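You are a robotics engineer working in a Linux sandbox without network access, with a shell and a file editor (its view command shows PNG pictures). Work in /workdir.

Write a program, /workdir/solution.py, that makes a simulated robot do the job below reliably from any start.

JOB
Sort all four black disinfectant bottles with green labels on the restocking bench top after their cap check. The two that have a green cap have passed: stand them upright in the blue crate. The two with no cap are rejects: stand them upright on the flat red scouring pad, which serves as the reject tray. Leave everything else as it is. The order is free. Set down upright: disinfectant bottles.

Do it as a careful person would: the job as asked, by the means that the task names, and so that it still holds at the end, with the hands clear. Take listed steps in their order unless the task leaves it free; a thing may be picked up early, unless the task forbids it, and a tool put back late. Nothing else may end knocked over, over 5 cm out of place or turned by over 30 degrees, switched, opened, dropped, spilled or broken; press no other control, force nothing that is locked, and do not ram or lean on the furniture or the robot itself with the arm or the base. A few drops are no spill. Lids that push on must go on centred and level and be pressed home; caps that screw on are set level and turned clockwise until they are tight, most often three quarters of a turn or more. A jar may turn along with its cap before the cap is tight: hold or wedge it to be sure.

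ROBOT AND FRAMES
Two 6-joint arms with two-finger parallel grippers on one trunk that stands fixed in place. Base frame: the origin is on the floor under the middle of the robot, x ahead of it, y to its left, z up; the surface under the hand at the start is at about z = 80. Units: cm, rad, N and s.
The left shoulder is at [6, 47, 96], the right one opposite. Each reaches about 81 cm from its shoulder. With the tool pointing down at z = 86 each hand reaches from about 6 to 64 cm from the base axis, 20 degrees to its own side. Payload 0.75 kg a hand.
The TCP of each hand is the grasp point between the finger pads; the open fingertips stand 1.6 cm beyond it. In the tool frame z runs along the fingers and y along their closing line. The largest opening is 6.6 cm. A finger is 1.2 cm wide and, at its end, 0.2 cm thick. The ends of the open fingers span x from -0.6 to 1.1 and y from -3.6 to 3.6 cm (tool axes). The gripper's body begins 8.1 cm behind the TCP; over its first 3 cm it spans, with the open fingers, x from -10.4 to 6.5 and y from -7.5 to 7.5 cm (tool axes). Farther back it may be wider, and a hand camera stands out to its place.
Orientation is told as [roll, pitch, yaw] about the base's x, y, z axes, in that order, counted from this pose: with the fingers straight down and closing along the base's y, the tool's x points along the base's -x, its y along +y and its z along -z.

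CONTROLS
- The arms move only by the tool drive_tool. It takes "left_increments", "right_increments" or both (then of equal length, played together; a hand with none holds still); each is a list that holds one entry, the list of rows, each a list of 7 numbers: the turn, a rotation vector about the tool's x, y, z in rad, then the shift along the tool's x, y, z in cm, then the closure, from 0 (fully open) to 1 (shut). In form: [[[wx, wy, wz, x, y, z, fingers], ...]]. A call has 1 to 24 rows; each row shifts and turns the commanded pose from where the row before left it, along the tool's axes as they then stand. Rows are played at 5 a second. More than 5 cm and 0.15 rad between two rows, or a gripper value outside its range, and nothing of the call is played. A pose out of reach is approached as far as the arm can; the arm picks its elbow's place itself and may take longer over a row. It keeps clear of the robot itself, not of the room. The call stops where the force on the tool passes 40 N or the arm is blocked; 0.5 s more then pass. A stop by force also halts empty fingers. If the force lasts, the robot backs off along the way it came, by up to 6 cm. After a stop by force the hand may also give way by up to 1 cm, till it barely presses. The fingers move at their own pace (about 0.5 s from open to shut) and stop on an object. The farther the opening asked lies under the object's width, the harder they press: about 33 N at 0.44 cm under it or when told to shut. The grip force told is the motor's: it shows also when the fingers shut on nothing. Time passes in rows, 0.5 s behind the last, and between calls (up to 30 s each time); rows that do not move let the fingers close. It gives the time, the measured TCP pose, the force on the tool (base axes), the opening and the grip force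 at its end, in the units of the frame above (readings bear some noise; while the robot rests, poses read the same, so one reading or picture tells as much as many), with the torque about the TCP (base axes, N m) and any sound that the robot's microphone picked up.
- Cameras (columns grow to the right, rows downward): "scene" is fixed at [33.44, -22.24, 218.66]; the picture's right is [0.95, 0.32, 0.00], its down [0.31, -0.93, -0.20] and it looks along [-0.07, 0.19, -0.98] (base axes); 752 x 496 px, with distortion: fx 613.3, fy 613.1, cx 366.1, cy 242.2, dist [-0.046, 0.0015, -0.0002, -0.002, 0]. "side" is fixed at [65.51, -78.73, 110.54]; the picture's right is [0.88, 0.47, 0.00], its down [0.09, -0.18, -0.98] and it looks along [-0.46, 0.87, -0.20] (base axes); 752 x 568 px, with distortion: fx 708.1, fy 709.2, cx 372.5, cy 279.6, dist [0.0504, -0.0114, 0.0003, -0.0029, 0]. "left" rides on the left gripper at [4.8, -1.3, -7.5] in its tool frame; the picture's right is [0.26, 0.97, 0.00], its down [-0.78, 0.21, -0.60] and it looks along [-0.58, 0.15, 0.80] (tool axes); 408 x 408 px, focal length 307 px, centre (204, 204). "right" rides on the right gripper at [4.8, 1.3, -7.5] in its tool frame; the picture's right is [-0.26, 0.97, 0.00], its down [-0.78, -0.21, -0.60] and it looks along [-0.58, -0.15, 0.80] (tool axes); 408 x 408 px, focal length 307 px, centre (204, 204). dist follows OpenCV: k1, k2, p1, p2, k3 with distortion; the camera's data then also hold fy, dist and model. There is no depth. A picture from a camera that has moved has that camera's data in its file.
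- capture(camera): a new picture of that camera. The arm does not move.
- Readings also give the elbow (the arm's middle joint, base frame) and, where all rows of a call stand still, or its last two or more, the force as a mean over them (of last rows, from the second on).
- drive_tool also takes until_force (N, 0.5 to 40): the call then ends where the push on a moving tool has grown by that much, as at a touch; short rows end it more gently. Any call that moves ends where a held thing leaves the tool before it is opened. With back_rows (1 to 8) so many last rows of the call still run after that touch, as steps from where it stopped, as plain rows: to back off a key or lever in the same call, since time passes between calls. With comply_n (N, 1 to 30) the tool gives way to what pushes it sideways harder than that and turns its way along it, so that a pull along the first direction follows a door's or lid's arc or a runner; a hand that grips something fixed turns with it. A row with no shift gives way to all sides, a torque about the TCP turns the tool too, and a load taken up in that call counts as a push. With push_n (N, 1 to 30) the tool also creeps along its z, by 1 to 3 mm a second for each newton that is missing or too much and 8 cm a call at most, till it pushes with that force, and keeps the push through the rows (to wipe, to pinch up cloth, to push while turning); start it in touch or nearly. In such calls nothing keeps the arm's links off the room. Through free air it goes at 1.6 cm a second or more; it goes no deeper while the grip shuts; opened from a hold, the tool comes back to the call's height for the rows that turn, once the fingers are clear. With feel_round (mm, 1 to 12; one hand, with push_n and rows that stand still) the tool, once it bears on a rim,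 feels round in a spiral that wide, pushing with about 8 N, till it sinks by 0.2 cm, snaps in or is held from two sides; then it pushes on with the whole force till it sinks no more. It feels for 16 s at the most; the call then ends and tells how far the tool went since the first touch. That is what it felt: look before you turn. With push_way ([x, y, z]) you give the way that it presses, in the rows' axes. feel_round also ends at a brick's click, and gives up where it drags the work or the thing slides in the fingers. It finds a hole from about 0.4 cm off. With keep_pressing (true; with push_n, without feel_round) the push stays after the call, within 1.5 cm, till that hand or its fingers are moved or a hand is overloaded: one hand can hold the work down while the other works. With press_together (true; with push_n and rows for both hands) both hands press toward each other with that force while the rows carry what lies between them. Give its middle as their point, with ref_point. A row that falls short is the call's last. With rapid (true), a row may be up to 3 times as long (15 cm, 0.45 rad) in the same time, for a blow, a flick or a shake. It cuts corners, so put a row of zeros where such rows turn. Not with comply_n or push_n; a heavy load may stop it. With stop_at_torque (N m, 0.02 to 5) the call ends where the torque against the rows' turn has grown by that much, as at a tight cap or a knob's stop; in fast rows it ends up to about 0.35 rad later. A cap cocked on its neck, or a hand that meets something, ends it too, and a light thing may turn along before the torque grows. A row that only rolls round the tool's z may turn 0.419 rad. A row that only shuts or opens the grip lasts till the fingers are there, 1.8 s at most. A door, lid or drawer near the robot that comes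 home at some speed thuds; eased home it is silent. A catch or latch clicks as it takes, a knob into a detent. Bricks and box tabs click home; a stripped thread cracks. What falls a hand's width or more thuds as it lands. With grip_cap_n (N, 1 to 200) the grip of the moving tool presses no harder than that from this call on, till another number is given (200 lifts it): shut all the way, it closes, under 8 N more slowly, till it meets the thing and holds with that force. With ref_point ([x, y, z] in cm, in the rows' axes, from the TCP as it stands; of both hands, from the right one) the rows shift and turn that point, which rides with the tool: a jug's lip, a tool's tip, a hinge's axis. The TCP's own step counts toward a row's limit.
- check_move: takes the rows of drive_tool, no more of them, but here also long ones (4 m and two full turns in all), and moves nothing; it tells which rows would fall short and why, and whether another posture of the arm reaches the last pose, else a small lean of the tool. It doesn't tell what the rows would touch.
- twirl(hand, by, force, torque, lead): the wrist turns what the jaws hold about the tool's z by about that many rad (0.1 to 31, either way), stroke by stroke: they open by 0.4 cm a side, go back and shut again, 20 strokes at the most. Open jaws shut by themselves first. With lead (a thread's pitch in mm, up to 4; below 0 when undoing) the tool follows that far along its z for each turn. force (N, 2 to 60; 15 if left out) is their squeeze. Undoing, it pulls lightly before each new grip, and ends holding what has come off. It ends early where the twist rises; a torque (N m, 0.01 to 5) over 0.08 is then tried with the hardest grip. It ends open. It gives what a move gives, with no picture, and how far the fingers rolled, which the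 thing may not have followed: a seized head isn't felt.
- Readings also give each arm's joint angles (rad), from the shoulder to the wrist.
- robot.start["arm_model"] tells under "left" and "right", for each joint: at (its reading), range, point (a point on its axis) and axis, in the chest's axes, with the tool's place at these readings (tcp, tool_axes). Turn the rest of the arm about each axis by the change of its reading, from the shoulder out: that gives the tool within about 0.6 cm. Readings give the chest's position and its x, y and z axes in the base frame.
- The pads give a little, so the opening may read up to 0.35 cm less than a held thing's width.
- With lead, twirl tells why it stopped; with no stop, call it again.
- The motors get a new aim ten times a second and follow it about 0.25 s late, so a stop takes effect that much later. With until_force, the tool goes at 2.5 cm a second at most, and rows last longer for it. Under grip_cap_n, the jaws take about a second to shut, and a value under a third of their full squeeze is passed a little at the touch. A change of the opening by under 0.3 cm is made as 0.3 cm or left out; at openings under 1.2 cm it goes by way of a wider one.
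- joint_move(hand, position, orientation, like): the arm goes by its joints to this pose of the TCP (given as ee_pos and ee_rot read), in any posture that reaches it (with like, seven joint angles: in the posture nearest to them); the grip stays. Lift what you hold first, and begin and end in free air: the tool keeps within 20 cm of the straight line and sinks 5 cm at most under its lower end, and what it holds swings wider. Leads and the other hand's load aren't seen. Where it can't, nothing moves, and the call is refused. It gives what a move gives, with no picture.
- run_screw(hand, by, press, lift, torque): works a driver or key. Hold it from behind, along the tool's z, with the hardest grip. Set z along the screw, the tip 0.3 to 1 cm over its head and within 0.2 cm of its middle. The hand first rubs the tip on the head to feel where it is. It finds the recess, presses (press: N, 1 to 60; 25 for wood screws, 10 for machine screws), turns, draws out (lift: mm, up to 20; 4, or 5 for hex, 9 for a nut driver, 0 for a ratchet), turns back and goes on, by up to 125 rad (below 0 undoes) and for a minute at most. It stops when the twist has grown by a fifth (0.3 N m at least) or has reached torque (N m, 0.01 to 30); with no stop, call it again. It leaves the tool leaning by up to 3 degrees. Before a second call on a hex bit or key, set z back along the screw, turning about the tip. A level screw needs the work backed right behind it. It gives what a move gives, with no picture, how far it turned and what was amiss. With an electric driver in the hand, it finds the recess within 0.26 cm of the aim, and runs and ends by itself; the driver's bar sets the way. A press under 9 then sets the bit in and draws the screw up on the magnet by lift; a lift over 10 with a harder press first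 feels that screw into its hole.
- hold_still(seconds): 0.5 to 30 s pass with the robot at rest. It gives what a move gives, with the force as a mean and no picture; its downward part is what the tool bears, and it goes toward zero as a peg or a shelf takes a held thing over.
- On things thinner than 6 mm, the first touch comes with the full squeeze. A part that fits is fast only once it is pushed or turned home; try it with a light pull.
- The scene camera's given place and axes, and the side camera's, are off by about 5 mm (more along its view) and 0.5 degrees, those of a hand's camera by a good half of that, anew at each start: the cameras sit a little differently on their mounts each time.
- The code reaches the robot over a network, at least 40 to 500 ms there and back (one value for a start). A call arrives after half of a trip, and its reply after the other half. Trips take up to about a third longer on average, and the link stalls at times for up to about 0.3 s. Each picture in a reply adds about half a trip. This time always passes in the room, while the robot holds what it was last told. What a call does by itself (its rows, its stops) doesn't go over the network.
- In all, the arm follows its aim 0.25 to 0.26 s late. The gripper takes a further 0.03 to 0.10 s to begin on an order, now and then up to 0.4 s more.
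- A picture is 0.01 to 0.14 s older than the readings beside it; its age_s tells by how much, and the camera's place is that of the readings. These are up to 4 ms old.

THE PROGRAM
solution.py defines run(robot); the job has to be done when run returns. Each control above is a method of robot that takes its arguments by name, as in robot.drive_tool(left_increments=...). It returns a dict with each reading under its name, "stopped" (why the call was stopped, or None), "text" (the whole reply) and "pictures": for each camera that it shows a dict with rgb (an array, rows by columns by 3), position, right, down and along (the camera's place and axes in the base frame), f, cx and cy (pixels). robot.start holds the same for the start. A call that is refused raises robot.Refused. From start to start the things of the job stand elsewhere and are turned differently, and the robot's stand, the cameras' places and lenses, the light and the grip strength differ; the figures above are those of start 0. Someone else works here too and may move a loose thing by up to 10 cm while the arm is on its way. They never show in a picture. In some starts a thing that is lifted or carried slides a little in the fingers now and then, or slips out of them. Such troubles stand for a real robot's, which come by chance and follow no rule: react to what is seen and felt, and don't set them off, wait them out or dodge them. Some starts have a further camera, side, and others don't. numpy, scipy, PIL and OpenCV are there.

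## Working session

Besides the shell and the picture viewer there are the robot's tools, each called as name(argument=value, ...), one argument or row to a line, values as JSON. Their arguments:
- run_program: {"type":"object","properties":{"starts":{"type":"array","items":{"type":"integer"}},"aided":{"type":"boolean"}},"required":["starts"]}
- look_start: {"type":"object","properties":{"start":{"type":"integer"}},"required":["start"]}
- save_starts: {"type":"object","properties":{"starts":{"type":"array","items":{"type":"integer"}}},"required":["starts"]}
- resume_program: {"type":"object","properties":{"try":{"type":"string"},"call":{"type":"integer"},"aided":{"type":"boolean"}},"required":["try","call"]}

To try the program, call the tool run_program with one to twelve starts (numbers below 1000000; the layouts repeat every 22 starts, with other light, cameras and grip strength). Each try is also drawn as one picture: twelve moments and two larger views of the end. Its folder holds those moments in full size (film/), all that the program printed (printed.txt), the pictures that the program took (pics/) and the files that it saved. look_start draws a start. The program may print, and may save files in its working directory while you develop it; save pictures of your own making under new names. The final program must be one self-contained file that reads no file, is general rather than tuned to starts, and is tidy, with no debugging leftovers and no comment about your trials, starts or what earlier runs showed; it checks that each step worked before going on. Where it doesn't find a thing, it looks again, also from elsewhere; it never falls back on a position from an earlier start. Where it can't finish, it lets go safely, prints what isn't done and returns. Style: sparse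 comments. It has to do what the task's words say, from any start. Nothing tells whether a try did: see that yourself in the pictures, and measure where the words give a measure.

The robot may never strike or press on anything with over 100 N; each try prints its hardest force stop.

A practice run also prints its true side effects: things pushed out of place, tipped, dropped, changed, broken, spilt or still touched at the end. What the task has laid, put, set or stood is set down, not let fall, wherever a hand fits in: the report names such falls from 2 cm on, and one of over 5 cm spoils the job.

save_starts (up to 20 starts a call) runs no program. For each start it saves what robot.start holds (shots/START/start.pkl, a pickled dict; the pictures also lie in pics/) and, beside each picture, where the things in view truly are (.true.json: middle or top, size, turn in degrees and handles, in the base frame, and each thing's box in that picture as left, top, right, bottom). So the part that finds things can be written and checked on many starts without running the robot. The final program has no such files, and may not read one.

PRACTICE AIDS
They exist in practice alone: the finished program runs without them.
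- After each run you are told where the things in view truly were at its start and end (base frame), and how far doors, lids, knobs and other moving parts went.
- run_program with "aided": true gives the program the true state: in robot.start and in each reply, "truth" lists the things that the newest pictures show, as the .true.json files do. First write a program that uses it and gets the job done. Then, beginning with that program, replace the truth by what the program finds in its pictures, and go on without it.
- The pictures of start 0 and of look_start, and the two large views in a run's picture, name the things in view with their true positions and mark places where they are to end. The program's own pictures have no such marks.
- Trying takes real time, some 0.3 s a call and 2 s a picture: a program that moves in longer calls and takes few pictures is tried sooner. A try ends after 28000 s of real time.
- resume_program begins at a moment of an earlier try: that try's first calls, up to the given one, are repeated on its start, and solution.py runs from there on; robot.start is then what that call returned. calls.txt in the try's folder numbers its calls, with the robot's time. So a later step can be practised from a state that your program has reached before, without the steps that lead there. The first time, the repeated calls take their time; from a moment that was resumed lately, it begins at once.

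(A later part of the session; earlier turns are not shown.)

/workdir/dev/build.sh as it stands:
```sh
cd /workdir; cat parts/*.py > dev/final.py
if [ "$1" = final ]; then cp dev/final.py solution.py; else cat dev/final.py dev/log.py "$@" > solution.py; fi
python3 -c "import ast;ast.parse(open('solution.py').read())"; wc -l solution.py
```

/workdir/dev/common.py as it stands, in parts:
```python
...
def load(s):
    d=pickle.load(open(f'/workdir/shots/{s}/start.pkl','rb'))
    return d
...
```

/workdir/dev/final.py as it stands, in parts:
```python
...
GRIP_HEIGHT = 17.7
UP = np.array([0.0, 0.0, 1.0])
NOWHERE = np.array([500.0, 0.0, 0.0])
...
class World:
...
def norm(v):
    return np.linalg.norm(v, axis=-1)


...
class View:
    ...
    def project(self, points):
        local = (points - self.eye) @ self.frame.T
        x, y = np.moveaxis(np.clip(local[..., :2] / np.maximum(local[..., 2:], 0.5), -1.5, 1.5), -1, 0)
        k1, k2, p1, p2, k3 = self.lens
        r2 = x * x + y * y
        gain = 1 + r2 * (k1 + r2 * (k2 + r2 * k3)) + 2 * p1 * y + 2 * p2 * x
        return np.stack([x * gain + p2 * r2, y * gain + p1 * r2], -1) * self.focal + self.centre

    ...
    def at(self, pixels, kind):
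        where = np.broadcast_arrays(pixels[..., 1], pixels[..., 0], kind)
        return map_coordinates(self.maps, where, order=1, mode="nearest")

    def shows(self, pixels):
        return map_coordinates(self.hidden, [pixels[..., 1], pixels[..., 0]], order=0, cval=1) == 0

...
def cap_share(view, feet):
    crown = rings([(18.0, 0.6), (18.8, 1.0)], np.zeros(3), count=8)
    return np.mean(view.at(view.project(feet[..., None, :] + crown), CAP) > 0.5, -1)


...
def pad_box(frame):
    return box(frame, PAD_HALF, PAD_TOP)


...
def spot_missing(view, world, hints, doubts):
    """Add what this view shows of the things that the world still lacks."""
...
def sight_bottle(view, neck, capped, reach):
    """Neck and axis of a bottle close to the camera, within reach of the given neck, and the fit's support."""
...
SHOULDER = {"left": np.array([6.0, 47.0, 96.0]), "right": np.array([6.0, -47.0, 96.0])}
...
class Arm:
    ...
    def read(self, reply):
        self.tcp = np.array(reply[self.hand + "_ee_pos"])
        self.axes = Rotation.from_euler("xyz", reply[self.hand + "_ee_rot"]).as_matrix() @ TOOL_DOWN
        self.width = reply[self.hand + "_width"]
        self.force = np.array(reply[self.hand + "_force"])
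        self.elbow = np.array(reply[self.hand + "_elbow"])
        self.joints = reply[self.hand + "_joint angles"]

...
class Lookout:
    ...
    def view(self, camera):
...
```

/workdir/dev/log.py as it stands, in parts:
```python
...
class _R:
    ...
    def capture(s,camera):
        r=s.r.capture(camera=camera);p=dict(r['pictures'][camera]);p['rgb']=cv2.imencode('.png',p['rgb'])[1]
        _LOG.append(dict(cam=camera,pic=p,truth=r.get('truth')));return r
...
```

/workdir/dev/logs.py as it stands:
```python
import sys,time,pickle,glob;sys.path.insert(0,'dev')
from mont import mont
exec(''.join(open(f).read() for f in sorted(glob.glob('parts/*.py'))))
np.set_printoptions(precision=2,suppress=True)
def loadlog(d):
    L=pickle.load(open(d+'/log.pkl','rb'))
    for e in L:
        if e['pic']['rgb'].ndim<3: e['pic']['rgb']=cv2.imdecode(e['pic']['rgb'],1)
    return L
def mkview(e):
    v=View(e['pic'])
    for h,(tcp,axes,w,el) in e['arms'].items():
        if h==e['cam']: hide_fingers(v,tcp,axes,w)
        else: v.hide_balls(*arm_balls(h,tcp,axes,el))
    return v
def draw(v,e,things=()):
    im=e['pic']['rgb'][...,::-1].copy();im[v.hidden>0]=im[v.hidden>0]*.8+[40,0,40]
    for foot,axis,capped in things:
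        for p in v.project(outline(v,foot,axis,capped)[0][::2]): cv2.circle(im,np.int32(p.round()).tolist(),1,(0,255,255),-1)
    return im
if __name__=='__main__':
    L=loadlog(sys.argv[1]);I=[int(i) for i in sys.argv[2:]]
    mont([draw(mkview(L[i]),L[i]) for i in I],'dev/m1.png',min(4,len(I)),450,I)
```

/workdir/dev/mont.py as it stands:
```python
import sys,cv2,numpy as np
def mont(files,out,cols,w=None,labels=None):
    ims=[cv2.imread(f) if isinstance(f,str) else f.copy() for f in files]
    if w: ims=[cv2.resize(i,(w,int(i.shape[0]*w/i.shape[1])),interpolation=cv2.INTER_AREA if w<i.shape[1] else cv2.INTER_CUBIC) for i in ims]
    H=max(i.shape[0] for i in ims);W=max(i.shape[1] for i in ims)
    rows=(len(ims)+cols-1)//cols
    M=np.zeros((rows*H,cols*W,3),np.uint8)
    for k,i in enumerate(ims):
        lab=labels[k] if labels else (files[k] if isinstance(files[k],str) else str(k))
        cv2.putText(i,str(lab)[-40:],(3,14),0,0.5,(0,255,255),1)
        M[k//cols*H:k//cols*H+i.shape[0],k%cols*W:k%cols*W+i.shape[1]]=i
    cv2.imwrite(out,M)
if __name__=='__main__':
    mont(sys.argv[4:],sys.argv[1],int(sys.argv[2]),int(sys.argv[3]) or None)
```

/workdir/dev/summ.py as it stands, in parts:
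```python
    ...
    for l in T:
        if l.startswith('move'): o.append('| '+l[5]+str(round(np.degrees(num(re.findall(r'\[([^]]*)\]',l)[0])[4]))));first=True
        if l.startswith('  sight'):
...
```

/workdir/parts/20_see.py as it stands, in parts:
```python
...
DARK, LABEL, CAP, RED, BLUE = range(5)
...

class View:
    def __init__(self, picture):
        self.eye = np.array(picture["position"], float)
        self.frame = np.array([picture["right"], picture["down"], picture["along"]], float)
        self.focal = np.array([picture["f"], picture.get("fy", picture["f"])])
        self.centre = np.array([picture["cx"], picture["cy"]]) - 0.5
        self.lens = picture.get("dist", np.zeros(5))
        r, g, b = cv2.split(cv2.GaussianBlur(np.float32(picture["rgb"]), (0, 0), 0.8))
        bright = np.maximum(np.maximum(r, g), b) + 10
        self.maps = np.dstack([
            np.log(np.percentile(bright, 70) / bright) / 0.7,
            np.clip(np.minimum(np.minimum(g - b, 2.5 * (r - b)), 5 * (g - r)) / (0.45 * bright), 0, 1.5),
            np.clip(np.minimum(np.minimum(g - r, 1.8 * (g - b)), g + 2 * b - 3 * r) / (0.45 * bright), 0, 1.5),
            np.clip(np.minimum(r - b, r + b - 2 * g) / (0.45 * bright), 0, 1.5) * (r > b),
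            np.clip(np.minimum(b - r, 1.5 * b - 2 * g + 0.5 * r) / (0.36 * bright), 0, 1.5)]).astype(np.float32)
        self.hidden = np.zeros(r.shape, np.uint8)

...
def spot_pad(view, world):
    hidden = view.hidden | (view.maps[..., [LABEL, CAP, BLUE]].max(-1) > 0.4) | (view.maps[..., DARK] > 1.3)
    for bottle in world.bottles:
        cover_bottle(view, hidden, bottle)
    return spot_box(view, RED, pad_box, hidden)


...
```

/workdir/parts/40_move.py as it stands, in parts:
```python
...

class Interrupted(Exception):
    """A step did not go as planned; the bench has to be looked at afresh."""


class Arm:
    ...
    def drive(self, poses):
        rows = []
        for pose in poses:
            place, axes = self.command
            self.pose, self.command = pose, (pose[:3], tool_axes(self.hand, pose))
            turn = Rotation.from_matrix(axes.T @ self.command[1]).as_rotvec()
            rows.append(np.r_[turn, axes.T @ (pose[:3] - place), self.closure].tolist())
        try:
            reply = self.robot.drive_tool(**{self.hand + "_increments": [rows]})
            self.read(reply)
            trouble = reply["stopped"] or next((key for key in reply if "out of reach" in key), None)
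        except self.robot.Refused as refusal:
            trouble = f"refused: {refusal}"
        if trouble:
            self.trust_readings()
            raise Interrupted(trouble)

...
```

```bash
cd /workdir && for d in runs/00[5-9]_*; do [ -f $d/trace.txt ] && grep -q "left the tool" $d/trace.txt && { echo "== $d"; grep -E '^(survey|move|  !!|  carried)' $d/trace.txt | grep -B3 -A1 "left the tool" | sed 's/crate.*//; s/; the commanded.*//' | cut -c1-150; }; done
```

```text
== runs/007_start49
  carried [ 33.42 -17.06 102.2 ] neck [ 32.74 -17.9   99.03] F [  0.7  -0.2 -12.3]
survey C[33.2 -2.3 80. ] C[33.5 16.2 80. ] o[55.3 -8.9 80.9] o[ 33.5 -17.4  80. ] pad[ 52.84 -11.36   1.09] 
move right [ 33.85 -16.63  97.7    0.     0.26] [ 50.75 -13.74  98.6    0.     0.26]
  !! carry_to stopped in row 9 (right hand): the held thing left the tool
survey C[33.2 -2.3 80. ] C[33.5 16.2 80. ] o[55.3 -8.9 80.9] o[ 33.7 -17.3  80. ] pad[ 52.8  -11.41   1.09] 
move right [ 34.09 -16.54  97.7    0.     0.26] [ 50.71 -13.78  98.6    0.     0.26]
  carried [ 34.19 -16.4  102.2 ] neck [ 33.37 -17.49 100.56] F [ -0.6  -0.7 -12.6]
  !! touch_down stopped in row 3 (right hand): the held thing left the tool
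survey C[33.2 -2.3 80. ] C[33.5 16.2 80. ] o[55.3 -8.9 80.9] o[ 34.6 -16.4  80. ] pad[ 52.86 -11.3    1.09] 
--
  carried [ 35.08 -15.58 102.2 ] neck [ 34.41 -16.62 100.65] F [ -1.7  -4.2 -12.1]
survey C[33.1 -2.3 80. ] C[33.5 16.2 80. ] o[55.3 -8.9 80.9] o[ 34.9 -15.8  80. ] pad[ 52.84 -11.34   1.09] 
move right [ 35.31 -15.13  97.7    0.     0.26] [ 50.59 -13.74  98.6    0.     0.26]
  !! carry_to stopped in row 9 (right hand): the held thing left the tool
survey C[33.2 -2.3 80. ] C[33.5 16.2 80. ] o[55.3 -8.9 80.9] o[ 34.6 -16.3  80. ] pad[ 52.85 -11.32   1.09] 
--
survey C[33.2 -2.3 80. ] C[33.5 16.2 80. ] o[55.3 -8.9 80.9] o[ 35.2 -15.2  80. ] pad[ 52.8  -11.43   1.09] 
move right [ 35.57 -14.49  97.7    0.     0.26] [ 50.71 -13.81  98.6    0.     0.26]
  carried [ 35.38 -14.43 102.2 ] neck [ 36.2  -14.35  97.65] F [-0.5 -1.  -8. ]
  !! touch_down stopped in row 1 (right hand): the held thing left the tool
survey C[33.2 -2.3 80. ] C[33.4 16.2 80. ] o[55.3 -8.9 80.9] o[ 35.1 -15.4  80. ] pad[ 52.8  -11.44   1.09] 
--
  carried [ 36.34 -13.59 102.2 ] neck [ 35.51 -14.57 100.54] F [ -3.   -3.5 -12.1]
survey C[33.2 -2.3 80. ] C[33.5 16.2 80. ] o[55.3 -8.9 80.9] o[ 36.3 -14.   80. ] pad[ 52.83 -11.39   1.09] 
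move right [ 36.67 -13.23  97.7    0.     0.26] [ 50.74 -13.76  98.6    0.     0.26]
  !! carry_to stopped in row 9 (right hand): the held thing left the tool
survey C[33.2 -2.3 80. ] C[33.5 16.2 80. ] o[55.3 -8.9 80.9] o[ 36.6 -13.7  80. ] pad[ 52.83 -11.35   1.08] 
== runs/009_start104
  carried [ 58.17  -5.59 103.1 ] neck [ 58.03  -5.78 103.13] F [-20.8 -17.8  -9.3]
survey C[28.  -9.9 80. ] C[43.3  5.4 80. ] o[57.1 -6.2 80.9] o[ 37.3 -14.7  80. ] pad[53.91 -7.49  0.17] 
move right [ 38.11 -14.37  97.7    0.     0.44] [51.01 -8.9  98.6   0.    0.44]
  !! carry_to stopped in row 9 (right hand): the held thing left the tool
survey C[28.  -9.9 80. ] C[43.3  5.4 80. ] o[57.2 -6.2 80.9] o[ 36.8 -15.   80. ] pad[53.89 -7.52  0.16] 
--
  carried [ 51.07  -8.58 103.1 ] neck [ 50.86  -8.66 103.14] F [-19.2 -16.1 -12.7]
survey C[ 28. -10.  80.] C[43.3  5.4 80. ] o[57.1 -6.1 80.9] o[50.3 -9.4 80.9] pad[53.93 -7.5   0.17] 
move left [44.03  5.97 97.7   0.    0.26] [54.32 33.12 98.9   0.    0.26]
  !! carry_to stopped in row 9 (left hand): the held thing left the tool
survey C[ 28. -10.  80.] o[57.1 -6.1 80.9] o[50.3 -9.5 80.9] C[43.3  5.8 80. ] pad[53.92 -7.5   0.17] 
move left [43.89  5.97 97.7   0.    0.26] [54.23 32.82 98.9   0.    0.26]
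  !! carry_to stopped in row 8 (left hand): the held thing left the tool
survey C[28.1 -9.9 80. ] o[57.1 -6.1 80.9] o[50.3 -9.4 80.9] C[43.3  6.7 80. ] pad[53.95 -7.47  0.17] 
--
  carried [ 54.2   32.75 103.4 ] neck [ 54.45  32.61 103.  ] F [16.2 -5.3  2.5]
survey C[28.1 -9.9 80. ] o[50.2 -9.4 80.9] o[57.1 -6.1 80.9] C[53.3 32.8 81.2] pad[53.92 -7.49  0.17] 
move left [28.91 -9.22 97.7   0.    0.52] [62.56 24.09 98.9   0.    0.52]
  !! carry_to stopped in row 9 (left hand): the held thing left the tool
survey C[28.2 -9.1 80. ] o[57.2 -6.1 80.9] o[50.3 -9.5 80.9] C[53.3 32.8 81.2] pad[53.92 -7.51  3.32] 
== runs/009_start105
survey C[32.3  4.7 80. ] C[34.1 29.6 80. ] o[ 38.7 -27.6  80. ] o[ 35.2 -14.6  80. ] pad[ 58.89 -17.64   2.19] 
move right [ 38.69 -27.56  97.7    0.     0.61] [ 61.77 -20.14  98.6    0.     0.61]
  !! carry_to stopped in row 9 (right hand): the held thing left the tool
survey C[32.3  4.7 80. ] C[34.1 29.6 80. ] o[ 35.2 -14.6  80. ] o[ 38.2 -28.6  80. ] pad[ 58.9  -17.62   2.19] 
== runs/009_start106
  !! touch_down stopped in row 3 (right hand): the force on the tool passed its limit at 40 N (the readings are from after the stop)
survey C[ 34.9 -11.8  80. ] o[ 71.4 -26.8  80.9] C[32.2  6.9 80. ] o[ 39.1 -32.9  80. ] pad[ 68.43 -25.7    2.92] 
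move right [ 40.16 -33.21  97.7    0.     0.61] [ 65.32 -26.23  98.6    0.     0.61]
  !! carry_to stopped in row 10 (right hand): the held thing left the tool
survey C[ 34.9 -11.8  80. ] o[ 71.4 -26.8  80.9] C[32.2  6.9 80. ] o[ 38.8 -33.5  80. ] pad[ 68.43 -25.6    2.94] 
move right [ 39.95 -33.64  97.7    0.     0.61] [ 65.22 -26.32  98.6    0.     0.61]
  !! carry_to stopped in row 10 (right hand): the held thing left the tool
survey C[ 34.9 -11.8  80. ] o[ 71.4 -26.8  80.9] C[32.2  6.9 80. ] o[ 38.4 -33.9  80. ] pad[ 67.13 -24.81   0.24] 
--
  carried [ 73.86 -26.76 103.1 ] neck [ 73.05 -27.1   98.15] F [-5.9 -2.6 -3.3]
survey C[ 34.9 -11.8  80. ] o[ 73.2 -26.7  80.9] C[32.2  6.9 80. ] o[ 38.4 -33.9  80. ] pad[ 66.57 -25.07  -0.18] 
move right [ 74.33 -26.85  98.6    0.     1.05] [ 71.46 -25.14  98.6    0.     1.05]
  !! carry_to stopped in row 7 (right hand): the held thing left the tool
survey C[ 34.9 -11.8  80. ] C[32.2  6.9 80. ] o[ 38.4 -33.9  80. ] o[ 73.7 -27.2  80.9] pad[ 66.87 -25.16  -0.18] 
--
  carried [ 59.48  23.49 103.4 ] neck [ 59.37  23.37 103.84] F [-0.7 -0.1  1.6]
survey C[ 34.9 -11.8  80. ] o[ 71.1 -24.9  80.9] o[ 63.5 -26.9  80.9] C[58.6 23.8 81.2] pad[ 68.82 -25.51   2.17] 
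move left [ 35.93 -12.09  97.7    0.     0.79] [68.42 31.17 98.9   0.    0.79]
  !! carry_to stopped in row 4 (left hand): the held thing left the tool
survey o[ 71.1 -24.9  80.9] o[ 63.5 -26.9  80.9] C[58.6 23.8 81.2] pad[ 68.86 -25.51   2.17] 
== runs/009_start107
  carried [ 61.98 -19.63 103.1 ] neck [ 62.06 -19.57 102.6 ] F [-23.5 -11.1 -11.3]
survey C[42.5  4.9 80. ] C[38.6 26.  80. ] o[ 60.8 -20.2  80.9] o[41.  -4.5 80. ] pad[ 57.99 -18.29  -0.79] 
move right [41.85 -3.97 97.7  -0.35  0.44] [ 55.36 -15.71  98.6   -0.35   0.44]
  !! carry_to stopped in row 9 (right hand): the held thing left the tool
survey C[42.5  4.9 80. ] C[38.6 26.  80. ] o[ 60.8 -20.2  80.9] o[40.6 -4.6 80. ] pad[ 58.02 -18.29   2.36] 
```

```bash
cd /workdir && cat > dev/exp2.py <<'E'

def _run(robot):
    arms = {hand: Arm(robot, hand) for hand in SHOULDER}
    arm=arms['left']
    def snap(tag):
        r=robot.r.capture(camera='scene')
        print(tag,arm.tcp,arm.width,arm.force,[(t['centre'],t['tilt']) for t in r.get('truth',[]) if 'pine' in str(t) and t['centre'][0]<50])
    def go(rows,**k):
        r=robot.drive_tool(left_increments=[[list(map(float,x)) for x in rows]],**k);arm.read(r)
        print(r['time'],arm.tcp,arm.width,r['left_gripper_force'],r['stopped'],r.get('heard'));return r['stopped']
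    snap(0)
    c=1;go([[0]*6+[c]]*2,grip_cap_n=14)
    up=arm.axes.T@UP
    for k in range(2):
        if go([np.r_[0,0,0,s*up,c] for s in (.25,.5,.75,.75,.75,.75,.5,.25)]): break
        snap(k)
    snap(1);robot.hold_still(seconds=2);snap(2)
E
sh dev/build.sh dev/exp2.py
```

```text
1170 solution.py
```

resume_program(
  try="009_start106",
  call=497,
  aided=true,
)

```text
start 106: the program ran to its end; ended at 716 s after 9 calls; force stops 0; side effects: pine/cap is still touched; picture: runs/014_start106/film.png
truly, at the start (base frame, cm): pine disinfectant bottle middle [32.8, 6.4, 89.3], turned 119.0 degrees; crate top [63.4, 24.8, 81.2], turned 21.0 degrees; pine disinfectant bottle middle [35.7, -12.1, 89.3], turned -70.0 degrees; pine disinfectant bottle middle [49.0, -17.2, 89.3], turned -88.0 degrees; scouring pad middle [69.0, -25.7, 80.5], turned -11.0 degrees; pine disinfectant bottle middle [40.2, -32.9, 89.3], turned 122.0 degrees; pine disinfectant cap middle [32.8, 6.4, 97.9], turned 119.0 degrees; pine disinfectant cap middle [35.7, -12.1, 97.9], turned -70.0 degrees
truly, at the end (base frame, cm): pine disinfectant bottle middle [59.0, 23.6, 90.5], turned 153.0 degrees; crate top [63.4, 24.8, 81.2], turned 21.0 degrees; pine disinfectant bottle middle [35.7, -12.0, 96.7], turned -69.0 degrees; pine disinfectant bottle middle [72.0, -24.6, 90.1], turned -88.0 degrees; scouring pad middle [69.2, -25.6, 80.4], turned -11.0 degrees; pine disinfectant bottle middle [64.5, -26.7, 90.1], turned 125.0 degrees; pine disinfectant cap middle [35.7, -12.1, 105.3], turned -69.0 degrees; bathroom cleaner cap middle [60.0, -65.0, 104.0], turned -95.0 degrees; pine disinfectant cap middle [59.0, 23.6, 99.1], turned 153.0 degrees
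0 [ 35.52 -11.42  97.77] 6.6 [-11.5  20.4  -1.8] [([35.7, -12.1, 89.3], 0), ([35.7, -12.1, 97.9], 0)]
708.1 [ 35.6  -11.47  97.86] 3.51 11.6 None None
710.4 [ 35.65 -11.48 100.4 ] 3.5 12.2 None None
0 [ 35.65 -11.48 100.4 ] 3.5 [ -8.5  17.6 -11.2] [([35.6, -12.0, 91.8], 1), ([35.7, -12.1, 100.5], 1)]
713.0 [ 35.7  -11.47 105.09] 3.5 11.7 None None
1 [ 35.7  -11.47 105.09] 3.5 [-12.2  21.5 -13.5] [([35.7, -12.0, 96.5], 1), ([35.7, -12.1, 105.2], 1)]
1 [ 35.7  -11.47 105.09] 3.5 [-12.2  21.5 -13.5] [([35.7, -12.0, 96.6], 1), ([35.7, -12.1, 105.2], 1)]
2 [ 35.7  -11.47 105.09] 3.5 [-12.2  21.5 -13.5] [([35.7, -12.0, 96.7], 1), ([35.7, -12.1, 105.3], 1)]
```

```bash
cd /workdir && cat > dev/t1.py <<'E'
import sys;sys.path.insert(0,'dev')
from logs import *
L=loadlog('runs/009_start106')
ims=[]
for i in [0,10,54,128]:
    v=mkview(L[i]);c=v.project(np.array([69,-25.7,85.])).astype(int)
    w=spot_missing(v,World([],NOWHERE,NOWHERE),[],[])
    print(w.pad)
    im=cv2.resize(L[i]['pic']['rgb'][...,::-1].copy(),None,fx=3,fy=3)
    for f,col in ((w.pad,(0,255,255)),(np.array([68.35,-25.83,2.94]),(255,255,0))):
        cv2.polylines(im,[cv2.convexHull(np.int32(v.project(pad_box(f))*3+1))],True,col,1)
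    ims.append(im[3*max(c[1]-60,0):3*(c[1]+60),3*(c[0]-70):3*(c[0]+70)])
mont(ims,'dev/m1.png',4,420,list(range(4)))
E
python3 dev/t1.py
```

```text
[ 68.35 -25.83   2.94]
[ 67.1  -24.83   0.24]
[ 68.43 -26.03   2.89]
[ 68.82 -25.57   2.18]
```

View /workdir/dev/m1.png

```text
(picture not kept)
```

```bash
cd /workdir && cat dev/seetest.py dev/common.py && ls shots | tr '\n' ' '
```

```text
import sys,time,pickle,glob;sys.path.insert(0,'dev')
from common import truth,load
from mont import mont
from multiprocessing import Pool
exec(open('parts/10_head.py').read()+open('parts/20_see.py').read()+open('parts/30_plan.py').read())
np.set_printoptions(precision=2,suppress=True);cv2.setNumThreads(1)
def cases():
    for f in sorted(glob.glob('runs/005*/log.pkl')):
        s=int(f.split('start')[1].split('/')[0]);log=pickle.load(open(f,'rb'))
        L=[e for e in log if e['tag']=='survey']
        for k,e in enumerate(L):
            mates=[x for x in L[max(k-1,0):k+2] if all(np.all(x['arms'][h][0]==e['arms'][h][0]) for h in SHOULDER)]
            TT=sum([x['truth'] for x in mates],[])
            B={tuple(t['centre'][:2]) for t in TT if t['name']=='pine disinfectant bottle'}
            yield f'{s}.{k}',e,np.array(list(B))
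    for s in range(40):
        d=load(s);T=truth(s)
        for c in ('scene','side'):
            if c in d['pictures']:
                arms={h:(np.array(d[h+'_ee_pos']),Rotation.from_euler('xyz',d[h+'_ee_rot']).as_matrix()@TOOL_DOWN) for h in SHOULDER}
                yield f's{s}',dict(pic=d['pictures'][c],cam=c,arms=arms),np.array([b for b,_ in T['bottles']])
def crop(v,e,b,lab):
    c=v.project(b.foot+9*UP);k=150/(26*v.pixels_per_cm(b.foot+9*UP))
    M=np.array([[k,0,75-k*c[0]],[0,k,75-k*c[1]]]);im=cv2.warpAffine(e['pic']['rgb'][...,::-1].copy(),M,(150,150),flags=cv2.INTER_CUBIC)
    h=cv2.warpAffine(v.hidden,M,(150,150));im[h>0]=im[h>0]*.8+[40,0,40]
    for p in v.project(outline(v,b.foot,UP,b.capped)[0][::3]): cv2.circle(im,np.int32((M@np.r_[p,1]).round()).tolist(),0,(0,255,255),-1)
    return im,lab
def one(case):
    name,e,B=case;v=View(e['pic']);out=[]
    if unit(v.eye-[45,0,80])[2]<0.45: return out
    for h in SHOULDER:
        tcp,axes=e['arms'][h][:2];c,r=arm_balls(h,tcp,axes,posture(h,np.r_[tcp,0,np.arccos(-axes[2,2])])[1]);v.hide_balls(c,r)
    w=spot_missing(v,World([],NOWHERE,NOWHERE),[],[]);hit=set()
    if w.pad is NOWHERE or w.crate is NOWHERE: print(name,e['cam'],'no box',w.pad,w.crate)
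    F=[(b,examine(v,b,w)[1]) for b in w.bottles]
    for b,sc in F:
        i=norm(B-b.foot[:2]).argmin();ok=norm(B[i]-b.foot[:2])<2.5
        if ok: hit.add(i)
        out.append(('good' if ok else 'bad',sc,*crop(v,e,b,f'{name}{e["cam"][1]} {sc:.2f}')))
    for i in set(range(len(B)))-hit:
        b=Bottle(np.r_[B[i],floor_height(w,B[i])],False)
        if likeness(v,b.foot[None])[1][0]>.6: out.append(('good',0,*crop(v,e,b,f'{name}{e["cam"][1]} miss')))
    return out
if __name__=='__main__':
    t=time.time();R=sum(Pool(2).map(one,list(cases())),[])
    G=sorted([r for r in R if r[0]=='good'],key=lambda r:r[1]);Bd=sorted([r for r in R if r[0]=='bad'],key=lambda r:-r[1])
    print(len(G),np.percentile([g[1] for g in G],[1,3,5,10,25,50]),len(Bd),np.array([b[1] for b in Bd[:20]]),time.time()-t)
    S=G[:24]+Bd[:24];mont([r[2] for r in S],'dev/m1.png',12,None,[r[3] for r in S])
import pickle,json,glob,numpy as np,cv2
def load(s):
    d=pickle.load(open(f'/workdir/shots/{s}/start.pkl','rb'))
    return d
def truth(s):
    T={}
    for f in glob.glob(f'/workdir/shots/{s%22}/pics/*.true.json'):
        for t in json.load(open(f))['things']:
            T[(t['name'],tuple(t.get('centre',t.get('top'))))]=t
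    caps=[np.array(k[1][:2]) for k in T if k[0]=='pine disinfectant cap']
    B=[(np.array(k[1][:2]),any(np.linalg.norm(c-k[1][:2])<1 for c in caps)) for k in T if k[0]=='pine disinfectant bottle']
    pad=[(*t['centre'][:2],np.radians(t['yaw'])) for k,t in T.items() if k[0]=='scouring pad'][0]
    crate=[(*t['top'][:2],np.radians(t['yaw'])) for k,t in T.items() if k[0]=='crate'][0]
    return dict(bottles=B,pad=np.array(pad),crate=np.array(crate))
def proj(c,P):
    d=np.asarray(P,float)-c['position']
    z=d@c['along'];x=d@c['right']/z;y=d@c['down']/z
    if 'dist' in c:
        k1,k2,p1,p2,k3=c['dist'];r2=x*x+y*y;g=1+r2*(k1+r2*(k2+r2*k3))
        x,y=x*g+2*p1*x*y+p2*(r2+2*x*x),y*g+p1*(r2+2*y*y)+2*p2*x*y
    return np.stack([c['f']*x+c['cx'],c.get('fy',c['f'])*y+c['cy']],-1)
0 1 10 11 12 13 14 15 16 17 18 19 2 20 21 22 23 24 25 26 27 28 29 3 30 31 32 33 34 35 36 37 38 39 4 5 6 7 8 9 
```

```bash
cd /workdir && cat > dev/t2.py <<'E'
import sys;sys.path.insert(0,'dev')
from logs import *
xy=np.stack(np.meshgrid(np.arange(30,70.),np.arange(-40,40.)),-1).reshape(-1,2)
def rep(tag,p):
    v=View(p);px=v.project(np.c_[xy,np.full(len(xy),80.)]);ok=v.shows(px)
    m=np.array([v.at(px[ok],k) for k in range(5)])
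    return f"{tag} med{np.median(m,1).round(2)} B95 {np.percentile(m[4],92):.2f} R {np.percentile(m[3],98):.2f} img{np.median(v.maps[...,3:],(0,1)).round(2)}"
for d in sorted(glob.glob('shots/*'),key=lambda s:int(s[6:])):
    s=pickle.load(open(d+'/start.pkl','rb'));print(rep(d[6:],s['pictures']['scene']))
for d in sorted(glob.glob('runs/009*')):
    print(rep(d[14:],loadlog(d)[0]['pic']))
E
python3 dev/t2.py
```

```text
0 med[0.26 0.   0.   0.   0.27] B95 1.26 R 1.30 img[0.   0.15]
1 med[0.27 0.   0.   0.   0.14] B95 1.44 R 1.12 img[0.   0.05]
2 med[0.32 0.   0.   0.   0.15] B95 1.29 R 1.32 img[0.   0.02]
3 med[0.46 0.   0.   0.   0.  ] B95 1.13 R 1.26 img[0. 0.]
4 med[0.21 0.   0.   0.   0.32] B95 1.41 R 1.29 img[0.   0.17]
5 med[0.2  0.   0.   0.   0.12] B95 1.42 R 1.16 img[0.   0.04]
6 med[0.47 0.   0.   0.   0.06] B95 1.38 R 1.14 img[0. 0.]
7 med[0.21 0.   0.   0.   0.18] B95 1.20 R 1.18 img[0.   0.04]
8 med[0.36 0.   0.   0.   0.35] B95 1.49 R 1.17 img[0.   0.14]
9 med[0.27 0.   0.   0.   0.3 ] B95 1.36 R 1.24 img[0.   0.17]
10 med[0.28 0.   0.   0.   0.26] B95 1.42 R 1.00 img[0.   0.09]
11 med[0.22 0.   0.   0.   0.13] B95 1.13 R 1.22 img[0.   0.02]
12 med[0.38 0.   0.   0.   0.12] B95 1.33 R 1.15 img[0.   0.02]
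13 med[0.48 0.   0.   0.   0.17] B95 1.22 R 1.22 img[0. 0.]
14 med[0.12 0.   0.   0.   0.21] B95 1.24 R 1.32 img[0.   0.11]
15 med[0.1 0.  0.  0.  0. ] B95 1.07 R 1.26 img[0. 0.]
16 med[0.4 0.  0.  0.  0. ] B95 1.19 R 1.26 img[0. 0.]
17 med[0.32 0.   0.   0.   0.37] B95 1.48 R 1.25 img[0.   0.21]
18 med[0.26 0.   0.   0.   0.09] B95 1.31 R 1.13 img[0. 0.]
19 med[0.18 0.   0.   0.   0.13] B95 1.02 R 1.32 img[0.   0.04]
20 med[0.41 0.   0.   0.   0.2 ] B95 1.41 R 1.28 img[0.   0.03]
21 med[0.26 0.   0.   0.   0.2 ] B95 1.29 R 1.33 img[0.   0.04]
22 med[0.21 0.   0.   0.   0.05] B95 1.40 R 1.28 img[0. 0.]
23 med[0.37 0.   0.   0.   0.17] B95 1.32 R 1.28 img[0.   0.04]
24 med[0.45 0.   0.   0.   0.11] B95 1.32 R 1.23 img[0. 0.]
25 med[0.09 0.   0.   0.   0.11] B95 1.24 R 1.03 img[0.   0.01]
26 med[0.37 0.   0.   0.   0.2 ] B95 1.38 R 1.22 img[0.   0.07]
27 med[0.27 0.   0.   0.   0.34] B95 1.45 R 1.28 img[0.   0.21]
28 med[0.31 0.   0.   0.   0.04] B95 1.29 R 1.18 img[0. 0.]
29 med[0.48 0.   0.   0.   0.28] B95 1.41 R 1.30 img[0.  0.1]
30 med[0.3  0.   0.   0.   0.31] B95 1.48 R 1.26 img[0.   0.15]
31 med[0.26 0.   0.   0.   0.13] B95 1.14 R 1.21 img[0.   0.02]
32 med[0.4  0.   0.   0.   0.22] B95 1.33 R 0.32 img[0.   0.07]
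33 med[0.21 0.   0.   0.   0.18] B95 1.20 R 1.24 img[0.   0.07]
34 med[0.28 0.   0.   0.   0.23] B95 1.35 R 1.26 img[0.  0.1]
35 med[0.28 0.   0.   0.   0.21] B95 1.32 R 1.26 img[0.   0.08]
36 med[0.23 0.   0.   0.   0.09] B95 1.15 R 1.29 img[0. 0.]
37 med[0.4  0.   0.   0.   0.04] B95 1.29 R 1.19 img[0. 0.]
38 med[0.35 0.   0.   0.   0.03] B95 1.21 R 1.29 img[0. 0.]
39 med[0.51 0.   0.   0.   0.04] B95 1.27 R 1.25 img[0. 0.]
101 med[0.23 0.   0.   0.   0.28] B95 1.40 R 1.22 img[0.   0.16]
102 med[0.2  0.   0.   0.   0.21] B95 1.31 R 1.30 img[0.   0.07]
103 med[0.11 0.   0.   0.   0.44] B95 1.49 R 1.16 img[0.   0.28]
104 med[0.3  0.   0.   0.   0.23] B95 1.29 R 1.24 img[0.  0.1]
105 med[0.21 0.   0.   0.   0.3 ] B95 1.44 R 1.09 img[0.   0.16]
106 med[0.18 0.   0.   0.   0.58] B95 1.50 R 0.97 img[0.   0.45]
107 med[0.24 0.   0.   0.   0.26] B95 1.28 R 1.09 img[0.   0.09]
49 med[0.11 0.   0.   0.   0.27] B95 1.50 R 0.96 img[0.   0.15]
```

```bash
cd /workdir && cp -r parts dev/parts_v9 && nproc && (python3 dev/seetest.py) && python3 - <<'E'
p='parts/20_see.py';s=open(p).read()
s=s.replace('''        r, g, b = cv2.split(cv2.GaussianBlur(np.float32(picture["rgb"]), (0, 0), 0.8))
''','''        r, g, b = cv2.split(without_cast(cv2.GaussianBlur(np.float32(picture["rgb"]), (0, 0), 0.8)))
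''')
s=s.replace('''class View:
''','''def without_cast(rgb):
    tint = np.log(rgb[::4, ::4] + 5).reshape(-1, 3)
    tint -= tint.mean(1, keepdims=True)
    greys = tint[np.ptp(tint, axis=1) < 0.6]
    return rgb * np.exp(-np.median(greys, axis=0)) if len(greys) else rgb


class View:
''')
s=s.replace('''    hidden = view.hidden | (view.maps[..., [LABEL, CAP, BLUE]].max(-1) > 0.4) | (view.maps[..., DARK] > 1.3)
    for bottle''','''    hidden = view.hidden | (view.maps[..., [LABEL, CAP, BLUE]].max(-1) > 0.7) | (view.maps[..., DARK] > 1.5)
    for bottle''')
open(p,'w').write(s)
E
python3 dev/seetest.py; python3 dev/t2.py | awk 'NR%3==1 || NR>40'
```

```text
2
735 [0.34 0.4  0.42 0.46 0.53 0.63] 5 [0.81 0.53 0.45 0.37 0.31] 164.1932463645935
735 [0.35 0.41 0.43 0.46 0.54 0.63] 6 [0.84 0.53 0.45 0.4  0.34 0.32] 164.52417922019958
0 med[0.26 0.   0.   0.   0.15] B95 1.17 R 1.31 img[0.   0.02]
3 med[0.41 0.   0.   0.   0.16] B95 1.29 R 1.29 img[0. 0.]
6 med[0.46 0.   0.   0.   0.13] B95 1.43 R 1.15 img[0. 0.]
9 med[0.3  0.   0.   0.   0.17] B95 1.25 R 1.29 img[0.   0.02]
12 med[0.39 0.   0.   0.   0.13] B95 1.31 R 1.19 img[0. 0.]
15 med[0.1  0.   0.   0.   0.13] B95 1.18 R 1.32 img[0. 0.]
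18 med[0.27 0.   0.   0.   0.12] B95 1.31 R 1.15 img[0. 0.]
21 med[0.26 0.   0.   0.   0.19] B95 1.27 R 1.33 img[0. 0.]
24 med[0.46 0.   0.   0.   0.18] B95 1.35 R 1.28 img[0. 0.]
27 med[0.28 0.   0.   0.   0.18] B95 1.32 R 1.33 img[0.   0.03]
30 med[0.3 0.  0.  0.  0.2] B95 1.39 R 1.33 img[0.   0.02]
33 med[0.22 0.   0.   0.   0.14] B95 1.16 R 1.25 img[0. 0.]
36 med[0.23 0.   0.   0.   0.14] B95 1.17 R 1.33 img[0. 0.]
39 med[0.51 0.   0.   0.   0.16] B95 1.32 R 1.31 img[0. 0.]
101 med[0.26 0.   0.   0.   0.16] B95 1.30 R 1.27 img[0.   0.02]
102 med[0.22 0.   0.   0.   0.19] B95 1.28 R 1.32 img[0.   0.01]
103 med[0.11 0.   0.   0.   0.21] B95 1.36 R 1.26 img[0.   0.01]
104 med[0.31 0.   0.   0.   0.16] B95 1.23 R 1.25 img[0. 0.]
105 med[0.22 0.   0.   0.   0.16] B95 1.33 R 1.18 img[0.   0.02]
106 med[0.19 0.   0.   0.   0.17] B95 1.35 R 1.13 img[0.   0.03]
107 med[0.24 0.   0.   0.   0.18] B95 1.21 R 1.19 img[0.   0.01]
49 med[0.13 0.   0.   0.   0.16] B95 1.48 R 1.08 img[0.   0.02]
```

```bash
cd /workdir && cat > dev/regress.py <<'E'
import sys,re;sys.path.insert(0,'dev')
from logs import *
from multiprocessing import Pool
cv2.setNumThreads(1)
num=lambda s:np.array([float(x) for x in s.replace(',',' ').split()])
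def one(d):
    L=loadlog(d);T=open(d+'/trace.txt').read().split('\n');o=[d]
    if 'p' in sys.argv[2]:
        P=[];hints=[]
        for i,e in enumerate(L):
            if e['cam']=='scene' and all(a[0][0]<26 and a[0][2]>106 and abs(a[0][1])>30 for a in e['arms'].values()):
                w=spot_missing(mkview(e),World([],NOWHERE,NOWHERE),hints,[]);hints=w.bottles;P.append(np.r_[w.pad,w.crate,len(w.bottles)])
        P=np.array(P);D=P-P[0];D[:,[2,5]]=np.degrees((D[:,[2,5]]+np.pi/2)%np.pi-np.pi/2)
        o.append(f'n{len(P)} dev {np.abs(D[:,:6]).max(0)} nb {P[:,6].astype(int)}')
    if 'h' in sys.argv[2]:
        S=[]
        for l in T:
            if l.startswith('move'): capped=abs(num(re.findall(r'\[([^]]*)\]',l)[1])[2]-98.9)<.05
            if l.startswith('  sight'):
                i=int(l.split()[1]);a=[num(x) for x in re.findall(r'\[([^]]*)\]',l)]
                if i%2: continue
                v=mkview(L[i]);n,ax,s=sight_bottle(v,a[0],capped,1.5);c=cap_share(v,n-GRIP_HEIGHT*UP)
                S.append((s,c if capped else 1,0 if capped else c,norm(n-a[0])))
        S=np.array(S);o.append(f'hand n{len(S)} sup {S[:,0].min():.2f} {np.median(S[:,0]):.2f} cap {S[:,1].min():.2f} open {S[:,2].max():.2f} d {np.median(S[:,3]):.2f} {S[:,3].max():.2f}')
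    return ' '.join(o)
if __name__=='__main__':
    for r in Pool(2).imap(one,sorted(glob.glob(sys.argv[1]))): print(r,flush=True)
E
time python3 dev/regress.py 'runs/009*' ph
```

```text
runs/009_start101 n5 dev [0.06 0.05 1.17 0.01 0.23 0.25] nb [4 4 4 4 4] hand n12 sup 0.52 0.68 cap 1.00 open 0.00 d 0.23 0.28
runs/009_start102 n5 dev [0.02 0.05 0.18 0.02 0.06 0.11] nb [4 4 4 4 4] hand n14 sup 0.51 0.75 cap 1.00 open 0.00 d 0.17 0.22
runs/009_start103 n5 dev [0.14 0.07 0.72 0.03 0.03 0.01] nb [4 4 4 4 4] hand n17 sup 0.55 0.75 cap 1.00 open 0.00 d 0.61 0.83
runs/009_start104 n9 dev [0.08 0.08 0.34 0.03 0.07 0.36] nb [4 4 4 4 4 4 4 4 4] hand n26 sup 0.53 0.78 cap 1.00 open 0.00 d 0.40 0.51
runs/009_start105 n6 dev [0.24 0.09 0.48 0.32 0.28 1.17] nb [4 4 4 4 4 4] hand n21 sup 0.50 0.70 cap 1.00 open 0.00 d 0.30 0.56
runs/009_start106 n18 dev [0.2  0.09 2.06 0.31 0.31 1.7 ] nb [4 4 4 4 4 4 4 4 4 4 4 4 4 4 4 4 3 3] hand n34 sup 0.62 0.78 cap 1.00 open 0.00 d 0.14 0.75
runs/009_start107 n7 dev [0.08 0.22 0.58 0.05 0.01 0.12] nb [4 4 4 4 4 4 4] hand n19 sup 0.51 0.73 cap 1.00 open 0.00 d 0.31 0.53
runs/009_start49 n5 dev [0.08 0.2  1.3  0.51 0.33 0.96] nb [4 4 4 4 4] hand n9 sup 0.52 0.79 cap 1.00 open 0.00 d 0.42 0.74
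real	1m5.418s
user	1m59.353s
sys	0m1.449s
```

```bash
cd /workdir && python3 - <<'E'
p='parts/40_move.py';s=open(p).read()
s=s.replace('''drive_tool(**{self.hand + "_increments": [rows]})''','''drive_tool(**{self.hand + "_increments": [rows]}, grip_cap_n=SQUEEZE)''')
s=s.replace('''

class Interrupted''','''SQUEEZE = 14.0


class Interrupted''',1).replace("0.1]])\n\nSQUEEZE","0.1]])\nSQUEEZE")
open(p,'w').write(s)
E
head -12 parts/40_move.py; sh dev/build.sh
```

```text
# Motion

HOMES = np.array([[25, 47, 112, 0, 0.2], [17, 36, 108, 0, 0.1], [17, 57, 110, 0, 0.1], [13, 31, 110, 0, 0.1]])
VANTAGES = np.array([[24, 28, 118, 0, 0.1], [20, 14, 118, 0, 0.1], [27, 37, 118, 0, 0.1]])
SQUEEZE = 14.0


class Interrupted(Exception):
    """A step did not go as planned; the bench has to be looked at afresh."""

1161 solution.py
```

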